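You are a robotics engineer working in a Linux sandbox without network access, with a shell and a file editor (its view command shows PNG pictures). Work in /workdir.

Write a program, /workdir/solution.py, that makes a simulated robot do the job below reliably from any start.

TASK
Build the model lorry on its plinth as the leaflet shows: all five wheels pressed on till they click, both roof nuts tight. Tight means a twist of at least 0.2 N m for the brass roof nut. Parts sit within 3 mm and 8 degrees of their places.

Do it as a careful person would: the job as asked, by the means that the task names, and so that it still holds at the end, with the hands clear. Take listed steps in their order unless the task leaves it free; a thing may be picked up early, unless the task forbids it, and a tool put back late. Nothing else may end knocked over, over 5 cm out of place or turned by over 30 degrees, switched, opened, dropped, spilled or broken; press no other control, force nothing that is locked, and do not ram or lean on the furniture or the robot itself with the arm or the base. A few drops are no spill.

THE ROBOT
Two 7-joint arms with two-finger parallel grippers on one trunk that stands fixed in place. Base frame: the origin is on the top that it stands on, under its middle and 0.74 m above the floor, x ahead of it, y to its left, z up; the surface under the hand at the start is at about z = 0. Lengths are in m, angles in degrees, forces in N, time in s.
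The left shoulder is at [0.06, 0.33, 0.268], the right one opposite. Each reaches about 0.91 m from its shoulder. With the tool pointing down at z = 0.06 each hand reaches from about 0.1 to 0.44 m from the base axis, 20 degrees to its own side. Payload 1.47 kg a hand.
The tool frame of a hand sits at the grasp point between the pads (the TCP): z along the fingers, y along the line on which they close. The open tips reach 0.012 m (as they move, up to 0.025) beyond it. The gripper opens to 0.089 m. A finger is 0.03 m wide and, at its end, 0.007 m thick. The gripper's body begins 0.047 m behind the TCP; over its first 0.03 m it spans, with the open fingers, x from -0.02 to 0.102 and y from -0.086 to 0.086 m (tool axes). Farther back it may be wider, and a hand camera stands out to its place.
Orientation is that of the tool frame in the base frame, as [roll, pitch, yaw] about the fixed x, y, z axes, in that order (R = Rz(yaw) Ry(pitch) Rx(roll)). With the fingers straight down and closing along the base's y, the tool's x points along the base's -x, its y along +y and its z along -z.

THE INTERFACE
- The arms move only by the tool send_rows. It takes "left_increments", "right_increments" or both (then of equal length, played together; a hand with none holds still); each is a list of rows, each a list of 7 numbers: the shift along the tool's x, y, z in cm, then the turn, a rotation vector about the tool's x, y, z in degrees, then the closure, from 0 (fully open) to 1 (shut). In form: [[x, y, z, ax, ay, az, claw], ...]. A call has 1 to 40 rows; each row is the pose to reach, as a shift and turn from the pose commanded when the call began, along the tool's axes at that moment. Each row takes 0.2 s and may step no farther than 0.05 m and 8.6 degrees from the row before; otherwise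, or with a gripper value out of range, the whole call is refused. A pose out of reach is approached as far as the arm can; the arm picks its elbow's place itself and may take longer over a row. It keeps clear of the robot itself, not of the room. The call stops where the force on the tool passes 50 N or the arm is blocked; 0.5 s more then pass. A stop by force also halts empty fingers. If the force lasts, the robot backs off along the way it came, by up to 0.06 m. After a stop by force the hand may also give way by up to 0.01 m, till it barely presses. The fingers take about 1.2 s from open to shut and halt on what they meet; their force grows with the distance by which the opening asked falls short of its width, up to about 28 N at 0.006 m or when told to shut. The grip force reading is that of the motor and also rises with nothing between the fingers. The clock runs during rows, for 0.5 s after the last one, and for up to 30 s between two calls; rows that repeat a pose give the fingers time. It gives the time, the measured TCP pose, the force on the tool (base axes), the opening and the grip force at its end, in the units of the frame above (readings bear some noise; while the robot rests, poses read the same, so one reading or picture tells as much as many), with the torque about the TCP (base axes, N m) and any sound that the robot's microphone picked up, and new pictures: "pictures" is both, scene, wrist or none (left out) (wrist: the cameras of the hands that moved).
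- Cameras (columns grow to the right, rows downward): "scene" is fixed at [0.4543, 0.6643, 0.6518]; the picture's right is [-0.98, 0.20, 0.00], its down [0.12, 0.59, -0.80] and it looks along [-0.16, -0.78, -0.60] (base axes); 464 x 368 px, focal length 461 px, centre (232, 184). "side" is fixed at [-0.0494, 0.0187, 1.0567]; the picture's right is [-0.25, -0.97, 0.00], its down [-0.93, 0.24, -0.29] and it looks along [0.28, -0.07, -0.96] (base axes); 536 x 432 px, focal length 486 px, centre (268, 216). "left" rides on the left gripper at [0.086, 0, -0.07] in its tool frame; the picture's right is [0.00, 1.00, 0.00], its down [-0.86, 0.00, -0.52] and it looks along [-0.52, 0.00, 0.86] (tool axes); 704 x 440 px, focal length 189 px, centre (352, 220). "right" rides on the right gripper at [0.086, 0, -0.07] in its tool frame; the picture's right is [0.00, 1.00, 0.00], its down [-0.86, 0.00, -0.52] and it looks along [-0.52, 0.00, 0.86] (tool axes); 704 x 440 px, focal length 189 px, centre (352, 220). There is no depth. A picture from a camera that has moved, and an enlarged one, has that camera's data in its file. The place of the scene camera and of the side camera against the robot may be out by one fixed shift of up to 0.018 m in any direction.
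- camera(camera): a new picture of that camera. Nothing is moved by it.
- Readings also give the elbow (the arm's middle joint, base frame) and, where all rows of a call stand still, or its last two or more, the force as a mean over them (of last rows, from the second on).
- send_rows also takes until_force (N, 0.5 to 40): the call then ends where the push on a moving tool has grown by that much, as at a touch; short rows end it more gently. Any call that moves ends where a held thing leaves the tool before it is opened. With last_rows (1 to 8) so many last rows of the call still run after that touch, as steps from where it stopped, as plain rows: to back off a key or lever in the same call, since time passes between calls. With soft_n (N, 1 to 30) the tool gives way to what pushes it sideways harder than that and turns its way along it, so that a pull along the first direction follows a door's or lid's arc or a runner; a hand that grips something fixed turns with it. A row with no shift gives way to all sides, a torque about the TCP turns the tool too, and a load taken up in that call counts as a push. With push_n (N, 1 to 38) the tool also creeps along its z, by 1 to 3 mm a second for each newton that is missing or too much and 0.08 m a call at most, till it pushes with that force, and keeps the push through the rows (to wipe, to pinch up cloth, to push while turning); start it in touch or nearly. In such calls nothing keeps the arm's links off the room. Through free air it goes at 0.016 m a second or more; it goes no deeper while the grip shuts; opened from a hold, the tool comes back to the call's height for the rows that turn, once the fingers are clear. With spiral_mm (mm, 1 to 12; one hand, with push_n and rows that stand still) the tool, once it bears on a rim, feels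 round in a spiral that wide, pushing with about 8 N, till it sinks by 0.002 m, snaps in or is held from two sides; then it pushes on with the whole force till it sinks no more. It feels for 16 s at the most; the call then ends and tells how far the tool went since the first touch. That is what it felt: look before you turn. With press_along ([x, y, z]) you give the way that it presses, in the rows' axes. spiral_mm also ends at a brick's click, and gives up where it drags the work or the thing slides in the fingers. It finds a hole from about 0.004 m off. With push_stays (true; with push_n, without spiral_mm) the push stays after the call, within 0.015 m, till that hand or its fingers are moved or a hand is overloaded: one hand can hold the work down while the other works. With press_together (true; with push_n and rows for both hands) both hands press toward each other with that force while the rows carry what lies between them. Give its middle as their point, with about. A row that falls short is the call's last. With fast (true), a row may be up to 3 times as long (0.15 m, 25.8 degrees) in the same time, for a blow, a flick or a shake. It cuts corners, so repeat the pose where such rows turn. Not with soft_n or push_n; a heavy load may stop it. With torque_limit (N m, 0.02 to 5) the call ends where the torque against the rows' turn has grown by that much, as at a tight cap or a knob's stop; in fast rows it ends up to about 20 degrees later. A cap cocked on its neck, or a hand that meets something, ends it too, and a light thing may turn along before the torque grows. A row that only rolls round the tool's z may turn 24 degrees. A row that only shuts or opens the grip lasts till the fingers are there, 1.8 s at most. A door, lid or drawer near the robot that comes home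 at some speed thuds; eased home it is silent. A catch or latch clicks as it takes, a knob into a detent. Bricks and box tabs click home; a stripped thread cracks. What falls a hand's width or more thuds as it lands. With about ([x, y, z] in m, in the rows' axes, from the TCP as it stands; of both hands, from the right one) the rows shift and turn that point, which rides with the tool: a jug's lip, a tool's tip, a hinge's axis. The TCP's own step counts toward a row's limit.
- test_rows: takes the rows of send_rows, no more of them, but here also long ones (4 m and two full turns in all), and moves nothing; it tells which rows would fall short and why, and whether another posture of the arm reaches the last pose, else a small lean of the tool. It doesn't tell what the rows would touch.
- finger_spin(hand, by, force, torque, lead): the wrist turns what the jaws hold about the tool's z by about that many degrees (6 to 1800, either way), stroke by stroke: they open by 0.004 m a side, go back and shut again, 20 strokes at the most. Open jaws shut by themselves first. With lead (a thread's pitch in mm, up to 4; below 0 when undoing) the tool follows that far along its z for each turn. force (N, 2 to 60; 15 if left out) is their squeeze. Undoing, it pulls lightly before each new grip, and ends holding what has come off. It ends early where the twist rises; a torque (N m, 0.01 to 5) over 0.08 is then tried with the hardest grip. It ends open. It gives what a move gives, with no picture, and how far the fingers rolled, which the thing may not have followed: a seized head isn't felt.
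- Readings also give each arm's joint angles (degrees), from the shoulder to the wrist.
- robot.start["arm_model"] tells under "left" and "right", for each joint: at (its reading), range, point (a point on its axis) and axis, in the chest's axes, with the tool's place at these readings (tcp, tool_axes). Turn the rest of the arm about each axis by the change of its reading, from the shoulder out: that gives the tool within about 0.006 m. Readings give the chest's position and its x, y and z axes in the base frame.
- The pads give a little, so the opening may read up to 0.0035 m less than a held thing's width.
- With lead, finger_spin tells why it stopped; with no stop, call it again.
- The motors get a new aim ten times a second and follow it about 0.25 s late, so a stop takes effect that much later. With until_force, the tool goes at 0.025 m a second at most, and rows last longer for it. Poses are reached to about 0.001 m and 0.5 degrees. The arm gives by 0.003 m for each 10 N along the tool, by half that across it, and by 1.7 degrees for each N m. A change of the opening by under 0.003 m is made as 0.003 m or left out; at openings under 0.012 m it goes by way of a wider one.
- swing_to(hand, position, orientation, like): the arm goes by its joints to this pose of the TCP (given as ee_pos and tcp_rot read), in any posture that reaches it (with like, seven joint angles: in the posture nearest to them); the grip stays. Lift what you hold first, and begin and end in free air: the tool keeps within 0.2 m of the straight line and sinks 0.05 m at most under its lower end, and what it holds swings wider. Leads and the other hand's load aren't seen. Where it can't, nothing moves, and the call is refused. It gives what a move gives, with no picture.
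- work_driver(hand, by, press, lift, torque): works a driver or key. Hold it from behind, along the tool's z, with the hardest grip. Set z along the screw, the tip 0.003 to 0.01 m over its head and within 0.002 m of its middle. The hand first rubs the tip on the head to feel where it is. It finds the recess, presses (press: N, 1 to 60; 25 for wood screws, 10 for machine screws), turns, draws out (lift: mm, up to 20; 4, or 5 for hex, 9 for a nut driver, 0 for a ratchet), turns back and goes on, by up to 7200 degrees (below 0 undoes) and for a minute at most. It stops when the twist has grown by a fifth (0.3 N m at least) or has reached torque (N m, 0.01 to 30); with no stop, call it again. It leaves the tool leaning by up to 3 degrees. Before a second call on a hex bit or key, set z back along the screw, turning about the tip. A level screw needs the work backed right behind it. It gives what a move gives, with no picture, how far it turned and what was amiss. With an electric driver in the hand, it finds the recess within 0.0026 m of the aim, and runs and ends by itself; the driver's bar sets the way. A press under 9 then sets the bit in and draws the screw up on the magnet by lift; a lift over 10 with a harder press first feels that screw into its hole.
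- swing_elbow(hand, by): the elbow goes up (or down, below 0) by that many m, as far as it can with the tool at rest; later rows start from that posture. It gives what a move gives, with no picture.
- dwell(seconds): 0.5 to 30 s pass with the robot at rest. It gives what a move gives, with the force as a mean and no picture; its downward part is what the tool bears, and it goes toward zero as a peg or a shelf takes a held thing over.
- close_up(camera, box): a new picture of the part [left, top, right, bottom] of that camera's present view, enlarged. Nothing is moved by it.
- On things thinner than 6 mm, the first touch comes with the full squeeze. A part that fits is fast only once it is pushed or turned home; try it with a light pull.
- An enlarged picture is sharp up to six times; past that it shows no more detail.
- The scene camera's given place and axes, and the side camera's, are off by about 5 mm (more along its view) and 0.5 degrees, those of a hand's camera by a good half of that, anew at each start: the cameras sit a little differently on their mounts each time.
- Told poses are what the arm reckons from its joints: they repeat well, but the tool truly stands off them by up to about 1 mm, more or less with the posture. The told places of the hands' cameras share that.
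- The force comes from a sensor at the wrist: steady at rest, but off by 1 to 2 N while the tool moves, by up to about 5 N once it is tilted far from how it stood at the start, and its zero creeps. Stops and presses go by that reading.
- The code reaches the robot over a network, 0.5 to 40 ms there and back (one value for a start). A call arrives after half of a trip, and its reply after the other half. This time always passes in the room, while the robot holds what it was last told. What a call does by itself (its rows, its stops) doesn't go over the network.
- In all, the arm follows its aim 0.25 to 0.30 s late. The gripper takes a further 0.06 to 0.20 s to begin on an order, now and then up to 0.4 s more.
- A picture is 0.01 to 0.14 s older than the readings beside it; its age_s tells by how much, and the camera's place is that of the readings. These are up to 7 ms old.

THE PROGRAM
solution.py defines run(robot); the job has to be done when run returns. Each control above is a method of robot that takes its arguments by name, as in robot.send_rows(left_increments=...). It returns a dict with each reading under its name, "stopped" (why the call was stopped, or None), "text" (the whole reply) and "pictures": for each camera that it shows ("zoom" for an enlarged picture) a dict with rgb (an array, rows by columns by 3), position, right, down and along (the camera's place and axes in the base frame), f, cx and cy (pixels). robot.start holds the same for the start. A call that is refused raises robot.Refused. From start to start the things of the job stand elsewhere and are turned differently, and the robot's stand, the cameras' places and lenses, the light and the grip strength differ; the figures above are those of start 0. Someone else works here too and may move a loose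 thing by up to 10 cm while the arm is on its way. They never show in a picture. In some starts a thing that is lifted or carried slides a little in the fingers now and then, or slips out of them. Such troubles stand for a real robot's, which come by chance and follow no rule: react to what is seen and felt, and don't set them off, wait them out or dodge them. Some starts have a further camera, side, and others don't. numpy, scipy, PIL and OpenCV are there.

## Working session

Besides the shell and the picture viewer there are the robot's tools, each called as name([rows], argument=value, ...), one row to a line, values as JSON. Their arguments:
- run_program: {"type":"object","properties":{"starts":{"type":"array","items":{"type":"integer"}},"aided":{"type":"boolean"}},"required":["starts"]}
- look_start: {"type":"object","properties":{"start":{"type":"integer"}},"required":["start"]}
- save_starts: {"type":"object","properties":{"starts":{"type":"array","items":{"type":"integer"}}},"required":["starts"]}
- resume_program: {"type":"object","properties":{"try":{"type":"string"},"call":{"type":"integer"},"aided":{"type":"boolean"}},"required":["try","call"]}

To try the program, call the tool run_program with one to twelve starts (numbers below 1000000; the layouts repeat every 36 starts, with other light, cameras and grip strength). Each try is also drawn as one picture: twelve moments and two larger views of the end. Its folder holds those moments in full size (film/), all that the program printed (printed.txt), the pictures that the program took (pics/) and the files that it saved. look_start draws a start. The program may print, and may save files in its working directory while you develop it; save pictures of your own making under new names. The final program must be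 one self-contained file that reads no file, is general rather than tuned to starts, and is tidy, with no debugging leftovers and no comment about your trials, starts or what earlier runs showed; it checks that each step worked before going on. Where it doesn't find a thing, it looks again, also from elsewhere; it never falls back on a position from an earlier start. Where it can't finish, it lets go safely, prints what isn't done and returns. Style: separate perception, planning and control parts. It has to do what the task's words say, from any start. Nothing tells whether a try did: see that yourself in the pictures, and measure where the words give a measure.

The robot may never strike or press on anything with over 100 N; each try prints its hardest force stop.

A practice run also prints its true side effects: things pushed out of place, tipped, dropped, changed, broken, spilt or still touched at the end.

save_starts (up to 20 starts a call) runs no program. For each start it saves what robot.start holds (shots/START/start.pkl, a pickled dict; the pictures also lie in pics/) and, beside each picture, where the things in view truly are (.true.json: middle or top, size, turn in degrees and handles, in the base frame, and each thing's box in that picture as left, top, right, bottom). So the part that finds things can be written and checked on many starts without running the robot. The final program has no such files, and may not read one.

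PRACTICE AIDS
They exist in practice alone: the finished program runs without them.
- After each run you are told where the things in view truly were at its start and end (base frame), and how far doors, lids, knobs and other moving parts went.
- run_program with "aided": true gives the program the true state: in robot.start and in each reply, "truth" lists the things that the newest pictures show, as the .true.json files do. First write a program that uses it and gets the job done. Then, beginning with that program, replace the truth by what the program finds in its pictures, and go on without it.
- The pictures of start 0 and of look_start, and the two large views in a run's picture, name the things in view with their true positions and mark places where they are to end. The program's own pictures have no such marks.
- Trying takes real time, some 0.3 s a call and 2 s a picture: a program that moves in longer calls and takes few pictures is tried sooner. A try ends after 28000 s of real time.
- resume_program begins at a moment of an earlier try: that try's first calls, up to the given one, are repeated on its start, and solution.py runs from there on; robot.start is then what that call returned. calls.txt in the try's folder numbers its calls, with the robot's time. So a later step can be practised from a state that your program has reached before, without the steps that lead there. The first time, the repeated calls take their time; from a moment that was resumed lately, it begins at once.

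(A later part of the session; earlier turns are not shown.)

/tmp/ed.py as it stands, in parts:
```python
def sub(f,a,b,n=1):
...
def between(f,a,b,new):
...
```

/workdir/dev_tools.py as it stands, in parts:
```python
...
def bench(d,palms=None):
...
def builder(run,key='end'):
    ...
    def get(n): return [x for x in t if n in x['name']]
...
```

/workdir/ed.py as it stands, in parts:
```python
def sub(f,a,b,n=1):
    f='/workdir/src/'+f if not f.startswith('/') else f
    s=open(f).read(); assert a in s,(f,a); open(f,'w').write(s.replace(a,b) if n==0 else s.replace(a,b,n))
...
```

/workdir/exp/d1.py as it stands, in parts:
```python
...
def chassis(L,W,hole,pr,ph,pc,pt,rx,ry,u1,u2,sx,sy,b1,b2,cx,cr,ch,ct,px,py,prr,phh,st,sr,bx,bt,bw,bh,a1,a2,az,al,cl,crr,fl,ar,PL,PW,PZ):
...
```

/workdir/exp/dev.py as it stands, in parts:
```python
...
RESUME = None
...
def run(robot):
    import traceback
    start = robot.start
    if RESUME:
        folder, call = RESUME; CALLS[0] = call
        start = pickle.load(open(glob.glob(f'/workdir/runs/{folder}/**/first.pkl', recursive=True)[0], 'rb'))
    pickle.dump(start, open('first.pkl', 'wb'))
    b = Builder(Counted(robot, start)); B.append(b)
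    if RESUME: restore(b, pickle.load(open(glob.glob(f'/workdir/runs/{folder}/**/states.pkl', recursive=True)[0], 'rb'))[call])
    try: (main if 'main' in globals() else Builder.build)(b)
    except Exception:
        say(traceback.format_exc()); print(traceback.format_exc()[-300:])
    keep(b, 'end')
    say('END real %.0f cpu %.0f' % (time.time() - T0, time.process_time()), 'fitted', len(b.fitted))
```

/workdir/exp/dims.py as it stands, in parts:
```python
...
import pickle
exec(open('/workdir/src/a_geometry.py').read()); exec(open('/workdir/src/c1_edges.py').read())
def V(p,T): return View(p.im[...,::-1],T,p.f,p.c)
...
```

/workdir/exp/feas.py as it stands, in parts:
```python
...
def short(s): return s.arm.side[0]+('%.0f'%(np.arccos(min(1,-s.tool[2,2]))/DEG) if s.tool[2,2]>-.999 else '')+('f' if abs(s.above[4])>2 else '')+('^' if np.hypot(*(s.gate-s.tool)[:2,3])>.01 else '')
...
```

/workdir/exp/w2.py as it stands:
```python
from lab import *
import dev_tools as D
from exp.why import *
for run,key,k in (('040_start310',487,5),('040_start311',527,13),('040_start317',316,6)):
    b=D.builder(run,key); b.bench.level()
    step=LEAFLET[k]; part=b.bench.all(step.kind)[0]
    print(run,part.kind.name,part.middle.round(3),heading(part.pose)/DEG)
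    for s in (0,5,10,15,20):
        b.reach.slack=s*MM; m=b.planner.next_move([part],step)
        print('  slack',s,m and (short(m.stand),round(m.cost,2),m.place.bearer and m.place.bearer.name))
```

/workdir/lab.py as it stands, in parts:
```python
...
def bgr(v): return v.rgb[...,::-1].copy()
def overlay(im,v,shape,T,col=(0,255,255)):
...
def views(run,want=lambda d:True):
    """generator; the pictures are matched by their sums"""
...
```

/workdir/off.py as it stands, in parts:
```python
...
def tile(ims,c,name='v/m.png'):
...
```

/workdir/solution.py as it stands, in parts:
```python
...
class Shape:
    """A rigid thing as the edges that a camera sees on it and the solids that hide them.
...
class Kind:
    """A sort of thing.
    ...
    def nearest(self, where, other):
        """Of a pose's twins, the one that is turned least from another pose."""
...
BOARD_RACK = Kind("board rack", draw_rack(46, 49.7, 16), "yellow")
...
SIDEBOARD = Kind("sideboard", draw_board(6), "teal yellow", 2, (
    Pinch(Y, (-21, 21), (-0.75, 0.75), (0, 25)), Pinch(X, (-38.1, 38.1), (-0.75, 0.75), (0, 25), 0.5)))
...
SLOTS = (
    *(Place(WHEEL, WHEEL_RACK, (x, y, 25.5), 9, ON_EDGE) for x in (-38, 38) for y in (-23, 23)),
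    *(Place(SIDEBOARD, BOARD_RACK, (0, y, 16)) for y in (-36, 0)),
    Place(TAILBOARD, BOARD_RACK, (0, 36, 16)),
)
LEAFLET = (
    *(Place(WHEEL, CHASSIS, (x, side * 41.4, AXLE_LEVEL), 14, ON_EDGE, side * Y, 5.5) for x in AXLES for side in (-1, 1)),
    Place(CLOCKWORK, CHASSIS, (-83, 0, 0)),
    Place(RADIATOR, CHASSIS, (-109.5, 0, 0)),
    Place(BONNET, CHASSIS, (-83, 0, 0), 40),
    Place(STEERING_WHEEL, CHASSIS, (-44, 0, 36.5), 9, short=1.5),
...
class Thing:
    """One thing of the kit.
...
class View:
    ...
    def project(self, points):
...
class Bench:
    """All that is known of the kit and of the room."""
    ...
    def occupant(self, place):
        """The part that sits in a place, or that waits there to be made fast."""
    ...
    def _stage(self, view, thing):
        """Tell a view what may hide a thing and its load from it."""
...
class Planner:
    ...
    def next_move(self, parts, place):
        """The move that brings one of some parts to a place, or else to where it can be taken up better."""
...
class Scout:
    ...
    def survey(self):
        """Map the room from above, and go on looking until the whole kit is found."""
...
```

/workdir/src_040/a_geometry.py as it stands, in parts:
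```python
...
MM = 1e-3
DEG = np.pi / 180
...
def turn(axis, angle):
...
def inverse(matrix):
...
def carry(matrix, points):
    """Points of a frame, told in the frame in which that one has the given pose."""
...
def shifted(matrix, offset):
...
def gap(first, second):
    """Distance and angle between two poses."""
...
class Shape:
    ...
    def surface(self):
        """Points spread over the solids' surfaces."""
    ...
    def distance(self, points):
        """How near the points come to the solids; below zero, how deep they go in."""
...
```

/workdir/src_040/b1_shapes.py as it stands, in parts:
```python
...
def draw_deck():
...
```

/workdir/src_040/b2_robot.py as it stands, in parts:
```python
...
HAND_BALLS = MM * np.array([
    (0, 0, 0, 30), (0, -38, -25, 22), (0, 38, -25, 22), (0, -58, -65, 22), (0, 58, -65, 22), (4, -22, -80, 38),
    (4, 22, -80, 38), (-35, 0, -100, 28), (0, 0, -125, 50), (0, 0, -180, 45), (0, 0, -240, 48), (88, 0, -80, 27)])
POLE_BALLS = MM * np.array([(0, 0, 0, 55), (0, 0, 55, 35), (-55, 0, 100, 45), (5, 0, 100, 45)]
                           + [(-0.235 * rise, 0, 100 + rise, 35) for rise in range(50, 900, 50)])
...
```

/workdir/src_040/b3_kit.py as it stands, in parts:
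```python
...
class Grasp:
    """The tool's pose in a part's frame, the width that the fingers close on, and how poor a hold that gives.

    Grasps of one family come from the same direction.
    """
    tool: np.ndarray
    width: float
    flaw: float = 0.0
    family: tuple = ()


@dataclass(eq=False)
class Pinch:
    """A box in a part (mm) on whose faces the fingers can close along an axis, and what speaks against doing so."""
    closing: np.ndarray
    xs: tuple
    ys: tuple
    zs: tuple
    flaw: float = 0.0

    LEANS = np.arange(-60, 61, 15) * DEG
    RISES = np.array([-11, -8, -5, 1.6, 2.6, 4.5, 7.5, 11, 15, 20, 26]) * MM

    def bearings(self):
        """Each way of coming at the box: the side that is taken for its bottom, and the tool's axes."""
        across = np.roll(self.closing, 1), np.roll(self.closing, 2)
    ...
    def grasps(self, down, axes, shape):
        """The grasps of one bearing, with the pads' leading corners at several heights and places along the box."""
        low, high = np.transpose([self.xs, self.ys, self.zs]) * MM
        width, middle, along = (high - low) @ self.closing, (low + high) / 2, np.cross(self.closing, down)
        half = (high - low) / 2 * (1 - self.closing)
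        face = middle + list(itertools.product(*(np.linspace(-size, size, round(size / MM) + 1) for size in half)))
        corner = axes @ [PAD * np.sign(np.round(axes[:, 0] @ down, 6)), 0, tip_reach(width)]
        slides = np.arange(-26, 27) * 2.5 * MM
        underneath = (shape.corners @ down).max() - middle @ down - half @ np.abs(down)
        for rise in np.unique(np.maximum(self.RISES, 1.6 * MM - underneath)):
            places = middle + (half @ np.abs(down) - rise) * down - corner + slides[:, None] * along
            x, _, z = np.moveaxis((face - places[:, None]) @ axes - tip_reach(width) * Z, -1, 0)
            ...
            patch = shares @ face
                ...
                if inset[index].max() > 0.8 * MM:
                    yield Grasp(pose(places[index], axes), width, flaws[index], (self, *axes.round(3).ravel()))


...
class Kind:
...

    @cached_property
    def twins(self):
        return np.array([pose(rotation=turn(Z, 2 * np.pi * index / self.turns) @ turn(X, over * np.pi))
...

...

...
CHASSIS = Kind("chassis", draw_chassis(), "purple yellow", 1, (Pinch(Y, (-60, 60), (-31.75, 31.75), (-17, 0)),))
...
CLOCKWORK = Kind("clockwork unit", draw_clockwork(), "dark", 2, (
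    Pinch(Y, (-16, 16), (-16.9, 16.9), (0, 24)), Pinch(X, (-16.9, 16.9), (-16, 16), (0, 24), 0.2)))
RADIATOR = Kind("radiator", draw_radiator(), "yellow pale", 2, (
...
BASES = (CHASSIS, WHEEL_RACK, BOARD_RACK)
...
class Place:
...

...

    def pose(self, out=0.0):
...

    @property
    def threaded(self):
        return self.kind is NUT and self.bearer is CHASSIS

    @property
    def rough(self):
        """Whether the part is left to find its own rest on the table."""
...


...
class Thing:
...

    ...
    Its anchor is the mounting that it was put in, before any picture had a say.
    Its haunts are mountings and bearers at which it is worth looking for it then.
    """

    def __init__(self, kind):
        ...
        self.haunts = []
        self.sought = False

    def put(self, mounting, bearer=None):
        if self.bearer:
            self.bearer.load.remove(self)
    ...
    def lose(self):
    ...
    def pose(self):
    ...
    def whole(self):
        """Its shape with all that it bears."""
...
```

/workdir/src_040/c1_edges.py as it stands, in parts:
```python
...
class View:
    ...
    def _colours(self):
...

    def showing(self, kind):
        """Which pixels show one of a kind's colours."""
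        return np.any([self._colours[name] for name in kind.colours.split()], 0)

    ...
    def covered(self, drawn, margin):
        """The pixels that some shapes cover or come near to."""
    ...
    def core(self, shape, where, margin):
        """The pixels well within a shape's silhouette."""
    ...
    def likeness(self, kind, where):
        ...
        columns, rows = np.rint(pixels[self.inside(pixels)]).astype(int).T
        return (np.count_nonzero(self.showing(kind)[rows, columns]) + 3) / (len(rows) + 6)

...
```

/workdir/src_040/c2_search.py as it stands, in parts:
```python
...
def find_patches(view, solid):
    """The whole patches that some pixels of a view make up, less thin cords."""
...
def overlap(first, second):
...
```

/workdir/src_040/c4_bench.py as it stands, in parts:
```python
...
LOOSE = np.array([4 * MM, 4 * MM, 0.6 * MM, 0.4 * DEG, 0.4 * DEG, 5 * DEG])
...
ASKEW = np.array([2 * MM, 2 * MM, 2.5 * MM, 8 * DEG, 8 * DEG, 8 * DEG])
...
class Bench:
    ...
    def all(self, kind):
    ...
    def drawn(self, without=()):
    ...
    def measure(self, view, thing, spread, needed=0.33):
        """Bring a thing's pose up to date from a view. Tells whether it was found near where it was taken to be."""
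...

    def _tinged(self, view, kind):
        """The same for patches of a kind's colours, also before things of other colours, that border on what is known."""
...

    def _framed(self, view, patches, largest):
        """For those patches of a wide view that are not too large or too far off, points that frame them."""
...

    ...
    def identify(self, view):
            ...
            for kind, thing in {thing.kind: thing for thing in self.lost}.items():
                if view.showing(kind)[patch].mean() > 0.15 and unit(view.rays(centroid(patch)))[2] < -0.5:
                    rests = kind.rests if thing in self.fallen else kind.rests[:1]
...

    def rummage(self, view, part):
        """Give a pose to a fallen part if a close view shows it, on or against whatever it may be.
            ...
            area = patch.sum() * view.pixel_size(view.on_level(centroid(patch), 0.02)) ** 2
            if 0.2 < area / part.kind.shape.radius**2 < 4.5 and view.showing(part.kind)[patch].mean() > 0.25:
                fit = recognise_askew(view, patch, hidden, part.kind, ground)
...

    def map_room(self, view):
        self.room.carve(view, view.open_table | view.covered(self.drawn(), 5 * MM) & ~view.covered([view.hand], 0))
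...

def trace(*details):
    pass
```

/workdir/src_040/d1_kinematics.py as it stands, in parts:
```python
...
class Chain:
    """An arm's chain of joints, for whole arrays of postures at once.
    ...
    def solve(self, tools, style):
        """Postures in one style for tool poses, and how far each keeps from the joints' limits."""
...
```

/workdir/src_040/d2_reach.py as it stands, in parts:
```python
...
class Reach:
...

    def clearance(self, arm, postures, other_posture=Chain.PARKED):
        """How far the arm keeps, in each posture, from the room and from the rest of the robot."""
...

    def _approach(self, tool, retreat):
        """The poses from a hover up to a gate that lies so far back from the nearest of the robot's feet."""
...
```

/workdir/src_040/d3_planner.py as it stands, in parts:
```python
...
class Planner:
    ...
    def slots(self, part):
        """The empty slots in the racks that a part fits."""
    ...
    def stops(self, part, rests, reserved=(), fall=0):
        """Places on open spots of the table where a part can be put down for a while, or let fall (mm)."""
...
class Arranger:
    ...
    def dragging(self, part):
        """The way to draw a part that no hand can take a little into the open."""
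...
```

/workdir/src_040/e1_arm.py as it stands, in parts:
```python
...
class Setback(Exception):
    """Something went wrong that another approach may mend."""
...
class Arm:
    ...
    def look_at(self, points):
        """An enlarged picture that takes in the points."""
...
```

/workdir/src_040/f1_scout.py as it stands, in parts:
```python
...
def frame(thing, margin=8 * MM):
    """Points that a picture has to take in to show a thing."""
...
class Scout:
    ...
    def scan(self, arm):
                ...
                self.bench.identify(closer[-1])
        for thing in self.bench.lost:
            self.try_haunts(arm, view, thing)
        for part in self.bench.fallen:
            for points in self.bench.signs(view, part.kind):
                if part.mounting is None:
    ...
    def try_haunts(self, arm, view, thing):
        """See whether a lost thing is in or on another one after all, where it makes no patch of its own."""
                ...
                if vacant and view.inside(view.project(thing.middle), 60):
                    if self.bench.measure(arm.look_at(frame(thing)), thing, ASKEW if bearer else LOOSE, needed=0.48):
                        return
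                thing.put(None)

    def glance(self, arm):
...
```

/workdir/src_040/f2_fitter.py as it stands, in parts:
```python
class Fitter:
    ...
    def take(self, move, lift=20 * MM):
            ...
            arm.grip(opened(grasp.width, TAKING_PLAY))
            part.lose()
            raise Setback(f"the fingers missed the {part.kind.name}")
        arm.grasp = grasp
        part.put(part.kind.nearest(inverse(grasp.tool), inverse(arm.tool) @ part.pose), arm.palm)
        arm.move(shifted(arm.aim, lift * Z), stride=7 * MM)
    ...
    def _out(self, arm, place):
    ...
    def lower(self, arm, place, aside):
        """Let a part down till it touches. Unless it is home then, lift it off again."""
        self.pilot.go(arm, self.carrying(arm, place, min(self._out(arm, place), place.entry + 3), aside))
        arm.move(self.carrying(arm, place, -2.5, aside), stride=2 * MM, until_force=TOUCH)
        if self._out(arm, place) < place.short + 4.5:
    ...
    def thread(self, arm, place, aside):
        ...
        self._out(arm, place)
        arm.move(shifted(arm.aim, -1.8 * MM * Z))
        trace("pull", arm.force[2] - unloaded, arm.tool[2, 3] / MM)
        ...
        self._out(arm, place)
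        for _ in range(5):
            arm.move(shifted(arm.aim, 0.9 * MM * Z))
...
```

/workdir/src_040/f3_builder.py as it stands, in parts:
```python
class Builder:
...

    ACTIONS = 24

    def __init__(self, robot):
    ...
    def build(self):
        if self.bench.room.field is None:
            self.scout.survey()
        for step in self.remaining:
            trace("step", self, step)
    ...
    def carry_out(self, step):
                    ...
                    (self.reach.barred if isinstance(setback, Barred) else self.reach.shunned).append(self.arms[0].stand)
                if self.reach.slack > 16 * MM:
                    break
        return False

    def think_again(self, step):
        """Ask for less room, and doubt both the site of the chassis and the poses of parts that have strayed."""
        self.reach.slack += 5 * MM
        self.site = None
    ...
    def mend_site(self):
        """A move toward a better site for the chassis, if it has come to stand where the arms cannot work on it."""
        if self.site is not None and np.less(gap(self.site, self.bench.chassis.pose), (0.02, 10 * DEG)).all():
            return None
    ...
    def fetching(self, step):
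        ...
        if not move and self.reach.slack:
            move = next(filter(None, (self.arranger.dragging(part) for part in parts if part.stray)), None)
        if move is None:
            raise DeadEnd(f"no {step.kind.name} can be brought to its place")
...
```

```bash
cd /workdir; export OMP_NUM_THREADS=1; cat > /tmp/e1.py <<'E'
import sys; sys.path.insert(0,'/workdir')
from ed import *
# shaft pinch
sub('b3_kit.py','''    """A box in a part (mm) on whose faces the fingers can close along an axis, and what speaks against doing so."""
''','''    """A box in a part (mm) on whose faces the fingers can close along an axis, and what speaks against doing so.

    Round a round feature, the box may be turned about the part's z.
    """
''')
sub('b3_kit.py','''    flaw: float = 0.0

    LEANS''','''    flaw: float = 0.0
    yaw: float = 0.0

    LEANS''')
sub('b3_kit.py','''                    yield Grasp(pose(places[index], axes), width, flaws[index], (self, *axes.round(3).ravel()))''',
'''                    tool = pose(rotation=turn(Z, self.yaw)) @ pose(places[index], axes)
                    yield Grasp(tool, width, flaws[index], (self, *axes.round(3).ravel()))''')
sub('b3_kit.py','''    Pinch(Y, (-16, 16), (-16.9, 16.9), (0, 24)), Pinch(X, (-16.9, 16.9), (-16, 16), (0, 24), 0.2)))''',
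'''    Pinch(Y, (-16, 16), (-16.9, 16.9), (0, 24)), Pinch(X, (-16.9, 16.9), (-16, 16), (0, 24), 0.2),
    *(Pinch(X, (-2.5, 2.5), (0, 0), (24, 35), 0.8, yaw * DEG) for yaw in (-45, 45))))''')
# colours
sub('b3_kit.py','''    @cached_property
    def twins(self):''','''    @property
    def hues(self):
        return self.colours.split()

    @cached_property
    def twins(self):''')
sub('c1_edges.py','''    def showing(self, kind):
        """Which pixels show one of a kind's colours."""
        return np.any([self._colours[name] for name in kind.colours.split()], 0)''','''    def showing(self, hues):
        """Which pixels show one of some colours."""
        return np.any([self._colours[name] for name in hues], 0)''')
sub('c1_edges.py','self.showing(kind)[rows','self.showing(kind.hues)[rows')
between('c4_bench.py','    def _tinged(self, view, kind):','    def _framed(','''    def _coloured(self, view, hues):
        """The pixels in which the hand or known things may show one of some colours."""
        alike = [thing for thing in self.placed if set(thing.kind.hues) & set(hues)]
        others = [(thing.kind.shape, thing.pose) for thing in alike if thing is not self.chassis]
        pixels = view.covered(others + [view.hand], 2 * MM)
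        if self.chassis in alike:
            where = self.chassis.pose
            pixels |= view.covered([(CHASSIS.shape, where)], 2 * MM) & ~view.core(draw_deck(), where, MM)
        return pixels

    def _tinged(self, view, kind):
        """Like the foreign patches, but of a kind's colours and bordering on what is known.

        They may lie before things that have none of these colours, or else before things that lack the first.
        """
        shown, hidden = view.showing(kind.hues), self._coloured(view, kind.hues)
        first = view.showing(kind.hues[:1]) & ~self._coloured(view, kind.hues[:1])
        known = ndimage.binary_dilation(view.open_table | view.covered(self.drawn(), 0), iterations=4)
        labels, _ = ndimage.label(ndimage.binary_closing(shown, iterations=2))
        found = []
        for stains in (shown & ~hidden, shown & ~hidden | first)[:len(kind.hues)]:
            joined = {}
            for patch in find_patches(view, stains):
                if (patch & known).any():
                    label = np.bincount(labels[patch]).argmax()
                    joined[label] = joined.get(label, False) | patch
            found += [patch for patch in joined.values() if all(overlap(patch, other) < 0.7 for other in found)]
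        return [(patch, hidden & (shown | view.fingers) & ~patch) for patch in found]

    def spills(self, view, thing):
        """Whether a view shows a patch of a thing's colours right beside it that its pose does not account for."""
        beside = view.covered([(thing.kind.shape, thing.pose)], 6 * MM)
        return any((patch & beside).any() for patch, _ in self._tinged(view, thing.kind))

''')
sub('c4_bench.py','view.showing(kind)[patch]','view.showing(kind.hues)[patch]')
sub('c4_bench.py','view.showing(part.kind)[patch]','view.showing(part.kind.hues)[patch]')
# haunts
sub('f1_scout.py','''        for thing in self.bench.lost:
            self.try_haunts(arm, view, thing)
''','''        for thing in self.bench.lost:
            if thing.misses < 2 or thing.sought:
                self.try_haunts(arm, view, thing)
''')
sub('f1_scout.py','''                    if self.bench.measure(arm.look_at(frame(thing)), thing, ASKEW if bearer else LOOSE, needed=0.48):
                        return
                thing.put(None)
''','''                    closer = arm.look_at(frame(thing))
                    if self.bench.measure(closer, thing, ASKEW if bearer else LOOSE, needed=0.48):
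                        return self.bench.make_sure(closer, thing)
                thing.put(None)
''')
between('c4_bench.py','    def spills(self, view, thing):','    def _framed(','')
sub('c4_bench.py','''    def map_room(self, view):''','''    def make_sure(self, view, part):
        """Rummage for a part whose colours spill over its pose: one edge of it may have been taken for the whole."""
        mounting, bearer = part.mounting, part.bearer
        beside = view.covered([(part.kind.shape, part.pose)], 6 * MM)
        if part.kind not in BASES and any((patch & beside).any() for patch, _ in self._tinged(view, part.kind)):
            part.put(None)
            self.rummage(view, part)
            if part.mounting is None:
                part.put(mounting, bearer)

    def map_room(self, view):''')
sub('b3_kit.py','''        self.sought = False

    def put''','''        self.sought = False
        self.misses = 0

    def put''')
sub('b3_kit.py','''    Its haunts are mountings and bearers at which it is worth looking for it then.
''','''    Its haunts are mountings and bearers at which it is worth looking for it when it is lost; they are
    looked at last once the fingers have missed it twice running.
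''')
sub('f2_fitter.py','''            part.lose()
            raise Setback(f"the fingers missed the {part.kind.name}")
        arm.grasp = grasp
''','''            part.misses += 1
            part.lose()
            raise Setback(f"the fingers missed the {part.kind.name}")
        arm.grasp, part.misses = grasp, 0
''')
# slack
between('d2_reach.py','    def clearance(self, arm, postures','    def _approach(','''    def clearance(self, arm, postures, other_posture=Chain.PARKED, slack=0.0):
        """How far the arm keeps, in each posture, from the room and from the rest of the robot.

        The slack is added to that; between the room and the arm's links, where nothing is to spare, only a little of it.
        """
        other = self.other(arm).chain
        centres, radii, inboard = arm.chain.balls(postures)
        other_centres, other_radii, _ = other.balls(other_posture[None])
        body = np.vstack([POLE_BALLS, other.column, np.c_[other_centres[0], other_radii]])
        gaps = self.bench.room.clearance(centres) - radii
        gaps[:, :-len(HAND_BALLS)] -= max(slack - 5 * MM, 0)
        for balls, first in ((body, 0), (arm.chain.column, inboard)):
            apart = np.linalg.norm(centres[:, first:, None] - balls[:, :3], axis=-1) - balls[:, 3]
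            gaps[:, first:] = np.minimum(gaps[:, first:], apart.min(-1) - radii[first:])
        return gaps.min(1) + slack

    def _strain(self, arm, paths, style):
        """For each path of tool poses, the posture at its end and how near to its limits the arm comes on it."""
        postures, room = arm.chain.solve(np.reshape(paths, (-1, 4, 4)), style)
        clearance = self.clearance(arm, postures, slack=self.slack).reshape(len(paths), -1).min(1)
        postures, room = postures.reshape(len(paths), -1, 7), room.reshape(len(paths), -1).min(1)
        sound = (room > self.JOINT_ROOM) & (clearance > self.CLEARANCE) & (np.ptp(postures[..., 6], axis=1) < 2)
        strain = 0.7 * (1 - np.clip(room / (20 * DEG), 0, 1)) + 1 - np.minimum((clearance - self.slack) / 0.04, 1)
        return postures[:, -1], np.where(sound, strain, np.inf)

''')
sub('f3_builder.py','''    ACTIONS = 24
''','''    ACTIONS = 26
    SLACKS = np.arange(6) * 5 * MM
''')
sub('f3_builder.py','''                if self.reach.slack > 16 * MM:
                    break
''','''                if self.reach.slack > self.MOST_SLACK:
                    break
''')
sub('f3_builder.py','''    SLACKS = np.arange(6) * 5 * MM
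''','''    MORE_SLACK = 5 * MM
    MOST_SLACK = 26 * MM
''')
sub('f3_builder.py','self.reach.slack += 5 * MM','self.reach.slack += self.MORE_SLACK')
sub('f3_builder.py','''            move = next(filter(None, (self.arranger.dragging(part) for part in parts if part.stray)), None)
''','''            last_resort = self.reach.slack + self.MORE_SLACK > self.MOST_SLACK
            movable = [part for part in parts if part.stray or last_resort and not part.bearer]
            move = next(filter(None, map(self.arranger.dragging, movable)), None)
''')
E
python /tmp/e1.py; cat ed.py; ./mk.sh exp/j0.py; sed -i "s/for run,key,k in (/for run,key,k in (('040_start313',226,4),/; s/(0,5,10,15,20)/(0,5,10,15,20,25)/; s/round(m.cost,2),/round(m.cost,2),m.grasp.width,/" exp/w2.py; timeout 550 python -m exp.w2; cat exp/j0.py exp/j2.py
```

```text
def sub(f,a,b,n=1):
    f='/workdir/src/'+f if not f.startswith('/') else f
    s=open(f).read(); assert a in s,(f,a); open(f,'w').write(s.replace(a,b) if n==0 else s.replace(a,b,n))
def between(f,a,b,new):
    f='/workdir/src/'+f if not f.startswith('/') else f
    s=open(f).read(); i=s.index(a); j=s.index(b,i) if b else len(s); open(f,'w').write(s[:i]+new+s[j:])
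040_start313 clockwork unit [0.629 0.175 0.018] 178.73233495121661
  slack 0 ('l45', np.float64(3.88), np.float64(0.005), 'chassis')
  slack 5 ('l45', np.float64(3.88), np.float64(0.005), 'chassis')
  slack 10 ('l', np.float64(2.52), np.float64(0.005), 'chassis')
  slack 15 ('l', np.float64(2.52), np.float64(0.005), 'chassis')
  slack 20 ('l', np.float64(2.52), np.float64(0.005), 'chassis')
  slack 25 ('l', np.float64(2.52), np.float64(0.005), 'chassis')
040_start310 radiator [0.504 0.375 0.021] 25.080289916585482
  slack 0 None
  slack 5 None
  slack 10 None
  slack 15 ('l30', np.float64(3.06), np.float64(0.044), 'chassis')
  slack 20 ('l30', np.float64(3.09), np.float64(0.044), 'chassis')
  slack 25 ('l30', np.float64(3.22), np.float64(0.044), 'chassis')
040_start311 roof [ 0.473 -0.416  0.005] 1.2210370962241879
  slack 0 None
  slack 5 None
  slack 10 None
  slack 15 ('r15', np.float64(2.91), np.float64(0.056), 'chassis')
  slack 20 ('r15', np.float64(2.56), np.float64(0.056), 'chassis')
  slack 25 ('r15', np.float64(2.56), np.float64(0.056), 'chassis')
040_start317 bonnet [0.591 0.237 0.016] -72.75579510831088
  slack 0 None
  slack 5 None
  slack 10 ('l', np.float64(1.22), np.float64(0.04), 'chassis')
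  slack 15 ('l', np.float64(1.22), np.float64(0.04), 'chassis')
  slack 20 ('l', np.float64(1.22), np.float64(0.04), 'chassis')
  slack 25 ('l', np.float64(1.22), np.float64(0.04), 'chassis')

RESUME=('018_start0',34)
def main(b):
    R,L=sorted(b.arms,key=lambda a:a.side!='right'); robot=b.robot
    def tryit(name,p):
        try: s=R.swing(np.array(p)); say(name,'ok',s,(R.posture/DEG).round(),R.reading['clock']); return True
        except b.robot.Refused: return False
    part=b.bench.all(SIDEBOARD)[1]; g=next(SIDEBOARD.grasps(0))
    st=b.planner.picking(R,part,g); b.travel(st); R.grip(.013); b.go(R,overhead(st.tool,.09)); b.go(R,st.tool,until_force=4); R.grip(0); f=R.force
    for k in range(4):
        s=R.move(shifted(R.aim,[0,-.004,0]),stride=.002,until_force=12); say('drag',s,R.force-f)
        if s: break
    R.grip(.013); R.move(overhead(R.aim))
    T=b.chassis.pose@pose([.02,0,-.012+tip_reach(.0635)],hand_down(0)); st=b.planner.stands(R,[T,T@pose(rotation=turn(Z,np.pi))])[0]
    b.travel(st); R.grip(.076); b.go(R,overhead(st.tool,.14)); b.go(R,st.tool,until_force=4); f=R.force; R.grip(0); say('deck',R.opening)
    R.move(shifted(R.aim,.006*Z),stride=.003); R.stay(3); say('weight',R.force-f,R.torque)
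    R.move(pose(R.aim[:3,3]+[-.07,0,0],turn(Z,-35*DEG)@R.aim[:3,:3]),stride=.01); R.move(shifted(R.aim,-.006*Z),stride=.003); R.grip(.076); R.move(overhead(R.aim))
    part=b.bench.all(BED)[0]; g=next(BED.grasps(0)); st=b.planner.picking(R,part,g); b.travel(st); R.grip(.07); b.go(R,st.tool); R.grip(0); R.move(overhead(R.aim)); home=R.posture
    P=lambda lean:R.chain.solve([pose([.38,-.38,.25],R0@turn(Y,lean*DEG))])[0][0]; R0=R.aim[:3,:3]
    tryit('0',P(0))
    for lean in (30,-30,45,-45,60):
        if tryit('lean %d'%lean,P(lean)): tryit('back',P(0))
    R.move(pose(R.aim[:3,3],R0@turn(Y,45*DEG))); say((R.posture/DEG).round()); q=R.posture; tryit('carry at 45',q+[.5,0,0,0,0,0,0]); tryit('roll at 45',q+[.5,0,0,0,0,0,1]); tryit('to 0',P(0))
    R.move(pose(R.aim[:3,3],R0)); tryit('home',home); R.move(st.tool); R.grip(.07); R.move(overhead(R.aim))
```

```bash
cd /workdir; export OMP_NUM_THREADS=1; cat > exp/w3.py <<'E'
from lab import *
import solution as S, dev_tools as D
from exp.feas import short
ims=[]; last=None
for v in views('040_start312',lambda d:d['call'] in (516,522,540,543,584,721,737,776)):
    B=D.bench(v.d['state'],[Thing(Kind('hand',Shape(),'dark')) for _ in range(2)]); B.room.heights[:]=0
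    rack=B.all(BOARD_RACK)[0]; p=[t for t in B.all(SIDEBOARD) if t.bearer is rack and abs(t.mounting[1,3])<.01][0]; p.last_seen=np.eye(4)
    t0=time.time(); ok=B.measure(v,p,ASKEW,needed=.48); B.make_sure(v,p)
    print(v.d['call'],ok,p.bearer and p.bearer.kind.name,(p.middle/MM).round(1),p.pose[2,:3].round(2),'%.1fs'%(time.time()-t0))
    B._stage(v,p); ims.append(overlay(bgr(v),v,p.kind.shape,p.pose))
    if not p.bearer: last=p.pose
tile(ims[:4],2)
b=D.builder('040_start312',510); p=[t for t in b.bench.lost][0]; p.put(last); step=LEAFLET[11]
for parts in (b.bench.all(SIDEBOARD),[p]):
    t0=time.time(); m=b.planner.next_move(parts,step); print(m and (m.part is p,short(m.stand),m.cost,m.grasp.width,m.place.bearer and m.place.bearer.name,m.place.spot),time.time()-t0)
o=[t for t in b.bench.all(SIDEBOARD) if t is not p][0]; o.put(step.pose(),b.bench.bearer(step)); step=LEAFLET[12]
m=b.planner.next_move([p],step); print(m and (m.part is p,short(m.stand),m.cost,m.grasp.width,m.place.bearer and m.place.bearer.name,m.place.spot))
E
timeout 550 python -m exp.w3
```

```text
516 False None [ 216.9 -303.1   20.2] [-0.03  1.   -0.01] 7.3s
522 True None [ 212.8 -290.1   19.5] [-0.  1. -0.] 5.3s
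540 False None [ 212.6 -289.9   20.4] [ 0.03  1.   -0.01] 6.3s
543 True None [ 213.1 -290.8   19.8] [ 0.    1.   -0.03] 6.7s
584 True None [ 213.1 -290.5   20. ] [-0.01  1.   -0.02] 5.8s
721 True None [ 213.7 -289.7   19.7] [-0.    1.   -0.02] 4.6s
737 True None [ 213.6 -290.4   20.5] [-0.01  1.   -0.02] 5.0s
776 False None [ 213.3 -290.2   19.5] [ 0.    1.   -0.01] 6.1s
(False, 'l60^', np.float64(6.501226551501112), np.float64(0.0762), 'board rack', (0, 0, 16)) 6.065413951873779
(True, 'l15', np.float64(3.9821584441764664), np.float64(0.0762), None, array([269.5906, 105.4094,   3.3   ])) 0.8775410652160645
(True, 'l15^', np.float64(3.762834652090466), np.float64(0.0762), None, array([269.5906, 105.4094,   3.3   ]))
```

```bash
cd /workdir; export OMP_NUM_THREADS=1; grep -n "def distance" -A8 src/a_geometry.py; cat > /tmp/e2.py <<'E'
import sys; sys.path.insert(0,'/workdir')
from ed import *
between('d3_planner.py','    def slots(self, part):','    def stops(','''    def slots(self, part):
        """The slots in the racks that a part fits, and that nothing stands in or lies across."""
        for slot in SLOTS:
            rack = self.bench.bearer(slot)
            if slot.kind is part.kind and rack in self.bench.placed and not self.bench.occupant(slot):
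                where = self.bench.where(slot)
                others = self.bench.surface(where[:3, 3], (part, rack))
                if part.kind.shape.distance(carry(inverse(where), others)) > 3 * MM:
                    yield slot

''')
E
python /tmp/e2.py; ./mk.sh exp/j0.py
cat > exp/w4.py <<'E'
from lab import *
import solution as S, dev_tools as D
import re
run=sys.argv[1]; L=open(f'runs/{run}/log.txt').read().splitlines(); want={}
for a,b in zip(L,L[1:]):
    m=re.match(r'(\d+)\s+measure (.*) s ',a)
    if m and (' grip ' in b or 'released' in b): want[int(m[1])]=m[2]
n=[0]; r0=Bench.rummage
def r(s,v,p): n[0]+=1; return r0(s,v,p)
Bench.rummage=r
for v in views(run,lambda d:d['call'] in want):
    B=D.bench(v.d['state'],[Thing(Kind('hand',Shape(),'dark')) for _ in range(2)]); B.room.heights[:]=0
    ps=[t for t in B.placed if t.kind.name==want[v.d['call']]]
    p=min(ps,key=lambda t:np.linalg.norm(v.project(t.middle)-v.size/2)); p.last_seen=np.eye(4)
    ok=B.measure(v,p,ASKEW,needed=.48); be=p.bearer; was=p.pose; n[0]=0
    if ok: B.make_sure(v,p)
    if n[0]: print(v.d['call'],p.kind.name,be and be.kind.name,'rummaged','CHANGED %s'%np.round(gap(was,p.kind.nearest(p.pose,was)),3) if not np.allclose(p.pose,was) else 'kept')
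print(len(want),'views')
E
(timeout 280 python -m exp.w4 040_start307; timeout 280 python -m exp.w4 040_start316) > /tmp/a.txt 2>&1 & (timeout 280 python -m exp.w4 040_start308; timeout 280 python -m exp.w3) > /tmp/b.txt 2>&1; wait; cat /tmp/a.txt /tmp/b.txt
```

```text
230:    def distance(self, points):
231-        """How near the points come to the solids; below zero, how deep they go in."""
232-        nearest = np.inf
233-        for low, high in self.boxes:
234-            nearest = min(nearest, _box_distance(np.maximum(low - points, points - high)))
235-        for centre, radius, span, axis in self.rods:
236-            radial = np.linalg.norm(np.delete(points - centre, axis, 1), axis=1) - radius
237-            axial = np.maximum(span[0] - points[:, axis], points[:, axis] - span[1])
238-            nearest = min(nearest, _box_distance(np.c_[radial, axial]))
289 radiator chassis rummaged kept
515 roof chassis rummaged CHANGED [0.    0.001]
674 nut chassis rummaged kept
40 views
331 steering wheel chassis rummaged kept
406 tailboard board rack rummaged kept
649 nut chassis rummaged kept
40 views
374 steering wheel chassis rummaged kept
44 views
516 False None [ 216.9 -303.1   20.2] [-0.03  1.   -0.01] 8.4s
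522 True None [ 212.8 -290.1   19.5] [-0.  1. -0.] 5.1s
540 False None [ 212.6 -289.9   20.4] [ 0.03  1.   -0.01] 5.5s
543 True None [ 213.1 -290.8   19.8] [ 0.    1.   -0.03] 4.7s
584 True None [ 213.1 -290.5   20. ] [-0.01  1.   -0.02] 5.8s
721 True None [ 213.7 -289.7   19.7] [-0.    1.   -0.02] 5.0s
737 True None [ 213.6 -290.4   20.5] [-0.01  1.   -0.02] 6.7s
776 False None [ 213.3 -290.2   19.5] [ 0.    1.   -0.01] 5.7s
(True, 'l15', np.float64(3.9821584441764664), np.float64(0.0762), None, array([269.5906, 105.4094,   3.3   ])) 5.174697160720825
(True, 'l15', np.float64(3.9821584441764664), np.float64(0.0762), None, array([269.5906, 105.4094,   3.3   ])) 1.483149528503418
(True, 'l15^', np.float64(3.762834652090466), np.float64(0.0762), None, array([269.5906, 105.4094,   3.3   ]))
```

```bash
cd /workdir; export OMP_NUM_THREADS=1; cat > /tmp/e3.py <<'E'
import sys; sys.path.insert(0,'/workdir')
from ed import *
between('c4_bench.py','    def make_sure(self, view, part):','    def map_room(','''    def make_sure(self, view, part):
        """Rummage for a part whose colours spill over its pose: one edge of it may have been taken for the whole."""
        was, mounting, bearer = part.pose, part.mounting, part.bearer
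        beside = view.covered([(part.kind.shape, was)], 6 * MM)
        if part.kind not in BASES and any((patch & beside).any() for patch, _ in self._tinged(view, part.kind)):
            part.put(None)
            self.rummage(view, part)
            if part.mounting is None or near(part.kind.nearest(part.pose, was), was, 3 * MM, 8 * DEG):
                part.put(mounting, bearer)

''')
sub('f2_fitter.py','''        self._out(arm, place)
        arm.move(shifted(arm.aim, -1.8''','''        arm.move(shifted(arm.aim, -1.8''')
sub('f2_fitter.py','''        self._out(arm, place)
        for _ in range(5):''','''        for _ in range(5):''')
sub('f3_builder.py','np.less(gap(self.site, self.bench.chassis.pose), (0.02, 10 * DEG)).all()','near(self.site, self.bench.chassis.pose, 0.02, 10 * DEG)')
E
python /tmp/e3.py; sed -n 1,135p src/a_geometry.py; grep -n "\bnear\b" src/*.py | grep -v '"""' | cut -c1-150
```

```text
"""Builds the model lorry shown on the leaflet with a two-armed robot.

The file is laid out as: geometry, the kit, perception, planning, control and the job itself.
Lengths are in metres and angles in radians, except in the kit's drawings, which are in millimetres.
"""
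import heapq
import itertools
from collections import Counter
from contextlib import contextmanager
from dataclasses import dataclass, field, replace
from functools import cached_property, lru_cache

import cv2
import numpy as np
from scipy import ndimage
from scipy.spatial import ConvexHull
from scipy.spatial.transform import Rotation

# ======================================================================================
# Geometry
# ======================================================================================

MM = 1e-3
DEG = np.pi / 180
X, Y, Z = np.eye(3)


def pose(position=(0, 0, 0), rotation=np.eye(3)):
    matrix = np.eye(4)
    matrix[:3, :3] = rotation
    matrix[:3, 3] = position
    return matrix


def turn(axis, angle):
    return Rotation.from_rotvec(np.multiply(axis, angle)).as_matrix()


def upending(down):
    """The least rotation that makes a direction point down."""
    return Rotation.align_vectors([-Z], [down])[0].as_matrix()


def straighten(matrix):
    """The rotation nearest to a matrix of rounded figures."""
    left, _, right = np.linalg.svd(matrix)
    return left @ right


def from_twist(twist):
    """The pose for a shift and a rotation vector."""
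    return pose(twist[:3], Rotation.from_rotvec(twist[3:]).as_matrix())


def to_twist(matrix):
    return np.r_[matrix[:3, 3], Rotation.from_matrix(matrix[:3, :3]).as_rotvec()]


def inverse(matrix):
    return pose(-matrix[:3, :3].T @ matrix[:3, 3], matrix[:3, :3].T)


def carry(matrix, points):
    """Points of a frame, told in the frame in which that one has the given pose."""
    return np.asarray(points, float) @ matrix[:3, :3].T + matrix[:3, 3]


def shifted(matrix, offset):
    return pose(matrix[:3, 3] + offset, matrix[:3, :3])


def raised(matrix, level):
    """A pose lifted to a level, unless it is higher."""
    return shifted(matrix, max(level - matrix[2, 3], 0) * Z)


def unit(vectors):
    return vectors / np.maximum(np.linalg.norm(vectors, axis=-1, keepdims=True), 1e-12)


def cuboid(middle, half_size):
    return np.add(middle, np.multiply(list(itertools.product((-1, 1), repeat=3)), half_size))


def gap(first, second):
    """Distance and angle between two poses."""
    twist = to_twist(inverse(first) @ second)
    return np.linalg.norm(twist[:3]), np.linalg.norm(twist[3:])


def heading(matrix):
    return np.arctan2(matrix[1, 0], matrix[0, 0])


def slid(matrix, toward):
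    """A pose slid and turned on the level, and no more, to be like another."""
    return pose(np.r_[toward[:2, 3], matrix[2, 3]], turn(Z, heading(toward @ inverse(matrix))) @ matrix[:3, :3])


def wrap(angle):
    return (angle + np.pi) % (2 * np.pi) - np.pi


def hand_down(yaw, lean=0.0):
    """Tool axes with the fingers down and the camera toward yaw; lean swings the fingers away from it."""
    return turn(Z, yaw) @ np.diag([1.0, -1.0, -1.0]) @ turn(Y, -lean)


def _box_distance(excess):
    return (np.linalg.norm(np.maximum(excess, 0), axis=1) + np.minimum(excess.max(1), 0)).min(initial=np.inf)


class Shape:
    """A rigid thing as the edges that a camera sees on it and the solids that hide them.

    It is drawn in millimetres from boxes and rods along the axes of its own frame.
    """

    def __init__(self, spacing=1.5):
        self.spacing = spacing * MM
        self.points = np.zeros((0, 3))
        self.tangents = np.zeros((0, 3))
        self.boxes = []
        self.rods = []

    def _edge(self, points, tangents):
        self.points = np.vstack([self.points, points])
        self.tangents = np.vstack([self.tangents, np.broadcast_to(tangents, points.shape)])

    def _fractions(self, length):
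        count = max(2, int(length / self.spacing))
        return (np.arange(count)[:, None] + 0.5) / count

    def line(self, start, end, trim=0.0):
        start, end = np.multiply(start, MM), np.multiply(end, MM)
src/c1_edges.py:227:    near = fit_edges(view, shape, guess, spread, 1.2 * MM)
src/c1_edges.py:228:    if near.support > 0.66:
src/c1_edges.py:229:        return near
src/c1_edges.py:231:    return far if far.support > near.support + 0.02 + min(30 / far.count, 0.2) else near
src/c3_room.py:35:        near = ndimage.distance_transform_edt(footprint == 0) * self.CELL <= margin
src/c3_room.py:36:        self.heights[near], self.plain[near] = 0, True
src/c4_bench.py:88:    def surface(self, near, without=(), within=0.16):
src/c4_bench.py:91:                                                 if np.linalg.norm(where[:3, 3] - near) < within + 2 * shape.radius])
src/c4_bench.py:92:        return points[np.linalg.norm(points - near, axis=1) < within]
src/c4_bench.py:271:            if part.mounting is None or near(part.kind.nearest(part.pose, was), was, 3 * MM, 8 * DEG):
src/d2_reach.py:18:    near = ((z > low[2]) & (x > low[0]) & (x < high[0]) & (y > low[1]) & (y < high[1])).any(0)
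src/d2_reach.py:19:    local, below = carry(back, points[near]), carry(back, tool[:3, 3] - 100 * Z)
src/d3_planner.py:273:        None if it stands well as it is, or if no such site is near.
src/d3_planner.py:329:        near = sorted((thing for thing in self.bench.standing if thing is not part and thing.kind not in BASES),
src/d3_planner.py:332:            for group in itertools.combinations(near, count):
src/f3_builder.py:95:        if self.site is not None and near(self.site, self.bench.chassis.pose, 0.02, 10 * DEG):
```

```bash
cd /workdir; export OMP_NUM_THREADS=1; cat > /tmp/e4.py <<'E'
import sys; sys.path.insert(0,'/workdir')
from ed import *
sub('a_geometry.py','''def heading(matrix):''','''def agree(first, second, distance, angle):
    return np.less(gap(first, second), (distance, angle)).all()


def heading(matrix):''')
sub('c4_bench.py','or near(part','or agree(part')
sub('f3_builder.py','and near(self','and agree(self')
sub('f3_builder.py','''        if self.bench.room.field is None:
            self.scout.survey()
''','''        self.scout.survey()
''')
sub('/workdir/exp/dev.py','''    try: (main if''','''    if RESUME: b.scout.survey = lambda: None
    try: (main if''')
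E
python /tmp/e4.py; cat > final.py <<'E'
"""builds the clean solution.py (no trace) from src/ and lints it"""
import glob,re,ast,collections,sys
s=''.join(open(f).read() for f in sorted(glob.glob('/workdir/src/*.py')))
s=s.replace('\n\ndef trace(*details):\n    pass\n','')
s=re.sub(r'^ +trace\(.*\n','',s,flags=re.M)
assert 'trace' not in s
out=sys.argv[1] if len(sys.argv)>1 else '/workdir/solution.py'
open(out,'w').write(s); tree=ast.parse(s)
words=collections.Counter(re.findall(r'[A-Za-z_]\w*',s))
for n in ast.walk(tree):
    names=[n.name] if isinstance(n,(ast.FunctionDef,ast.ClassDef)) else [n.id] if isinstance(n,ast.Name) and isinstance(n.ctx,ast.Store) else [n.attr] if isinstance(n,ast.Attribute) and isinstance(n.ctx,ast.Store) else [n.asname or n.name] if isinstance(n,ast.alias) else []
    for x in names:
        if words[x]<2 and x not in('run','_'): print('unused',x,n.lineno)
for f in ast.walk(tree):
    if isinstance(f,ast.FunctionDef):
        load={n.id for n in ast.walk(f) if isinstance(n,ast.Name) and isinstance(n.ctx,ast.Load)}
        for x in {n.id for n in ast.walk(f) if isinstance(n,ast.Name) and isinstance(n.ctx,ast.Store)}|{a.arg for a in f.args.args}:
            if x not in load and not x.startswith('_') and x!='self': print('unused local',f.name,x)
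L=s.splitlines(); print(len(L),'lines;',sum(len(l)>120 for l in L),'over 120;',sum(len(l)>125 for l in L),'over 125; longest',max(map(len,L)))
E
python final.py /tmp/clean.py; awk 'length>120 && !/^ *trace/ {print FILENAME":"FNR": "$0}' src/*.py | sed 's/src\///'
```

```text
unused DECK 313
3115 lines; 27 over 120; 8 over 125; longest 129
b3_kit.py:126:         return [self.resting(turn(axis, tilt * DEG) @ self.rests[0][:3, :3]) for tilt in (30, 60) for axis in (X, Y, -X, -Y)
b3_kit.py:235:     *(Place(WHEEL, CHASSIS, (x, side * 41.4, AXLE_LEVEL), 14, ON_EDGE, side * Y, 5.5) for x in AXLES for side in (-1, 1)),
c1_edges.py:181:         """How far beyond chance the fit is: of two that are borne out as well, the one that shows more counts for more."""
c2_search.py:16:     return [patch for patch in patches if patch.sum() * view.pixel_size(view.on_level(centroid(patch), 0)) ** 2 > (11 * MM) ** 2]
c2_search.py:50:         return sight / sight[2], *(rises[(z > heights[cells] - MM).all(1).argmax()] for heights in (self.heights, self.hooks))
c2_search.py:142:     guesses = varied(itertools.chain(*matches), 30) + [guess for fits in matches[:len(kind.rests)] for guess in varied(fits, 4)]
c4_bench.py:59:         return shift @ way, np.linalg.norm(np.cross(shift, way)), tilt if part.kind.turns > 2 else gap(goal, part.pose)[1]
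c4_bench.py:66:                 if -4 * MM < out < (2.8 + 2 * place.short) * MM and aside < 2.8 * MM and turned < (7 + 2.5 * place.short) * DEG:
c4_bench.py:130:         guesses = [Ground(np.zeros((0, 3)), view.camera[:3, 3]).lodge(shape, guess) for guess in guesses] if flat else guesses
c4_bench.py:177:         """The patches of a view that neither the table nor known things account for, each with what may hide more of it."""
c4_bench.py:260:                 tilted = part.kind.unlike(fit.pose[2, :3, None], [rest[2, :3, None] for rest in part.kind.rests], 12 * DEG)
d2_reach.py:84:         The slack is added to that; between the room and the arm's links, where nothing is to spare, only a little of it.
d2_reach.py:145:         """What speaks against a stand because others have led nowhere with the arm, or with the hand, held much alike."""
d2_reach.py:185:         return sorted(self.arms, key=lambda arm: 0.3 * bool(arm.held) + abs(np.linalg.norm(spot - arm.chain.foot) - 0.35))
d2_reach.py:236:         return self.reach.clearance(self.arm, postures, self.reach.other(self.arm).posture), (centres[..., 2] - radii).min(1)
d2_reach.py:250:         """A move by the joints, cut into pieces in which the tool keeps near to a straight line and a load goes gently."""
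d3_planner.py:66:                 self._crowding[grasp, twin] = cost if cost == np.inf else max(cost, crowding(tool, grasp.width, self.others))
d3_planner.py:85:     """The grasps for which the hand has room at all of some berths, with their costs: the best first, a few of a family."""
d3_planner.py:346:                        np.linalg.norm(spot - FEET, axis=1).min() - 0.12, self.bench.room.clearance(spot[None])[0] - 0.04)
d3_planner.py:353:         way = max((0.045 * turn(Z, bearing) @ X for bearing in bearings), key=lambda way: room(top + way / 3) + room(top + way))
d3_planner.py:362:         """A move that takes one of some loose parts off the lorry or from beside it: to a step's place, or else away."""
d3_planner.py:396:             way = [pose(home[:3, 3] + [share * x, share * y, 0], turn(Z, share * yaw) @ home[:3, :3]) for share in (0, 0.5, 1)]
d3_planner.py:398:                                          for site, margin in zip(way, (0, 5, 12)) for offset in cuboid(0, margin * MM)]))
f1_scout.py:88:                     self.bench.rummage(arm.look_at(np.vstack([points, points.mean(0) + 2 * (points - points.mean(0))])), part)
f1_scout.py:96:                 vacant = all(np.linalg.norm(other.middle - thing.middle) > 5 * MM for other in self.bench.all(thing.kind)
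f2_fitter.py:7:     PECKS = ((0, 0), (0, 0), (0, -1.1), (0, 1.1), (1.1, 0), (-1.1, 0), (1.5, -1.5), (-1.5, 1.5), (-1.5, -1.5), (1.5, 1.5))
f3_builder.py:57:                     (self.reach.barred if isinstance(setback, Barred) else self.reach.shunned).append(self.arms[0].stand)
```

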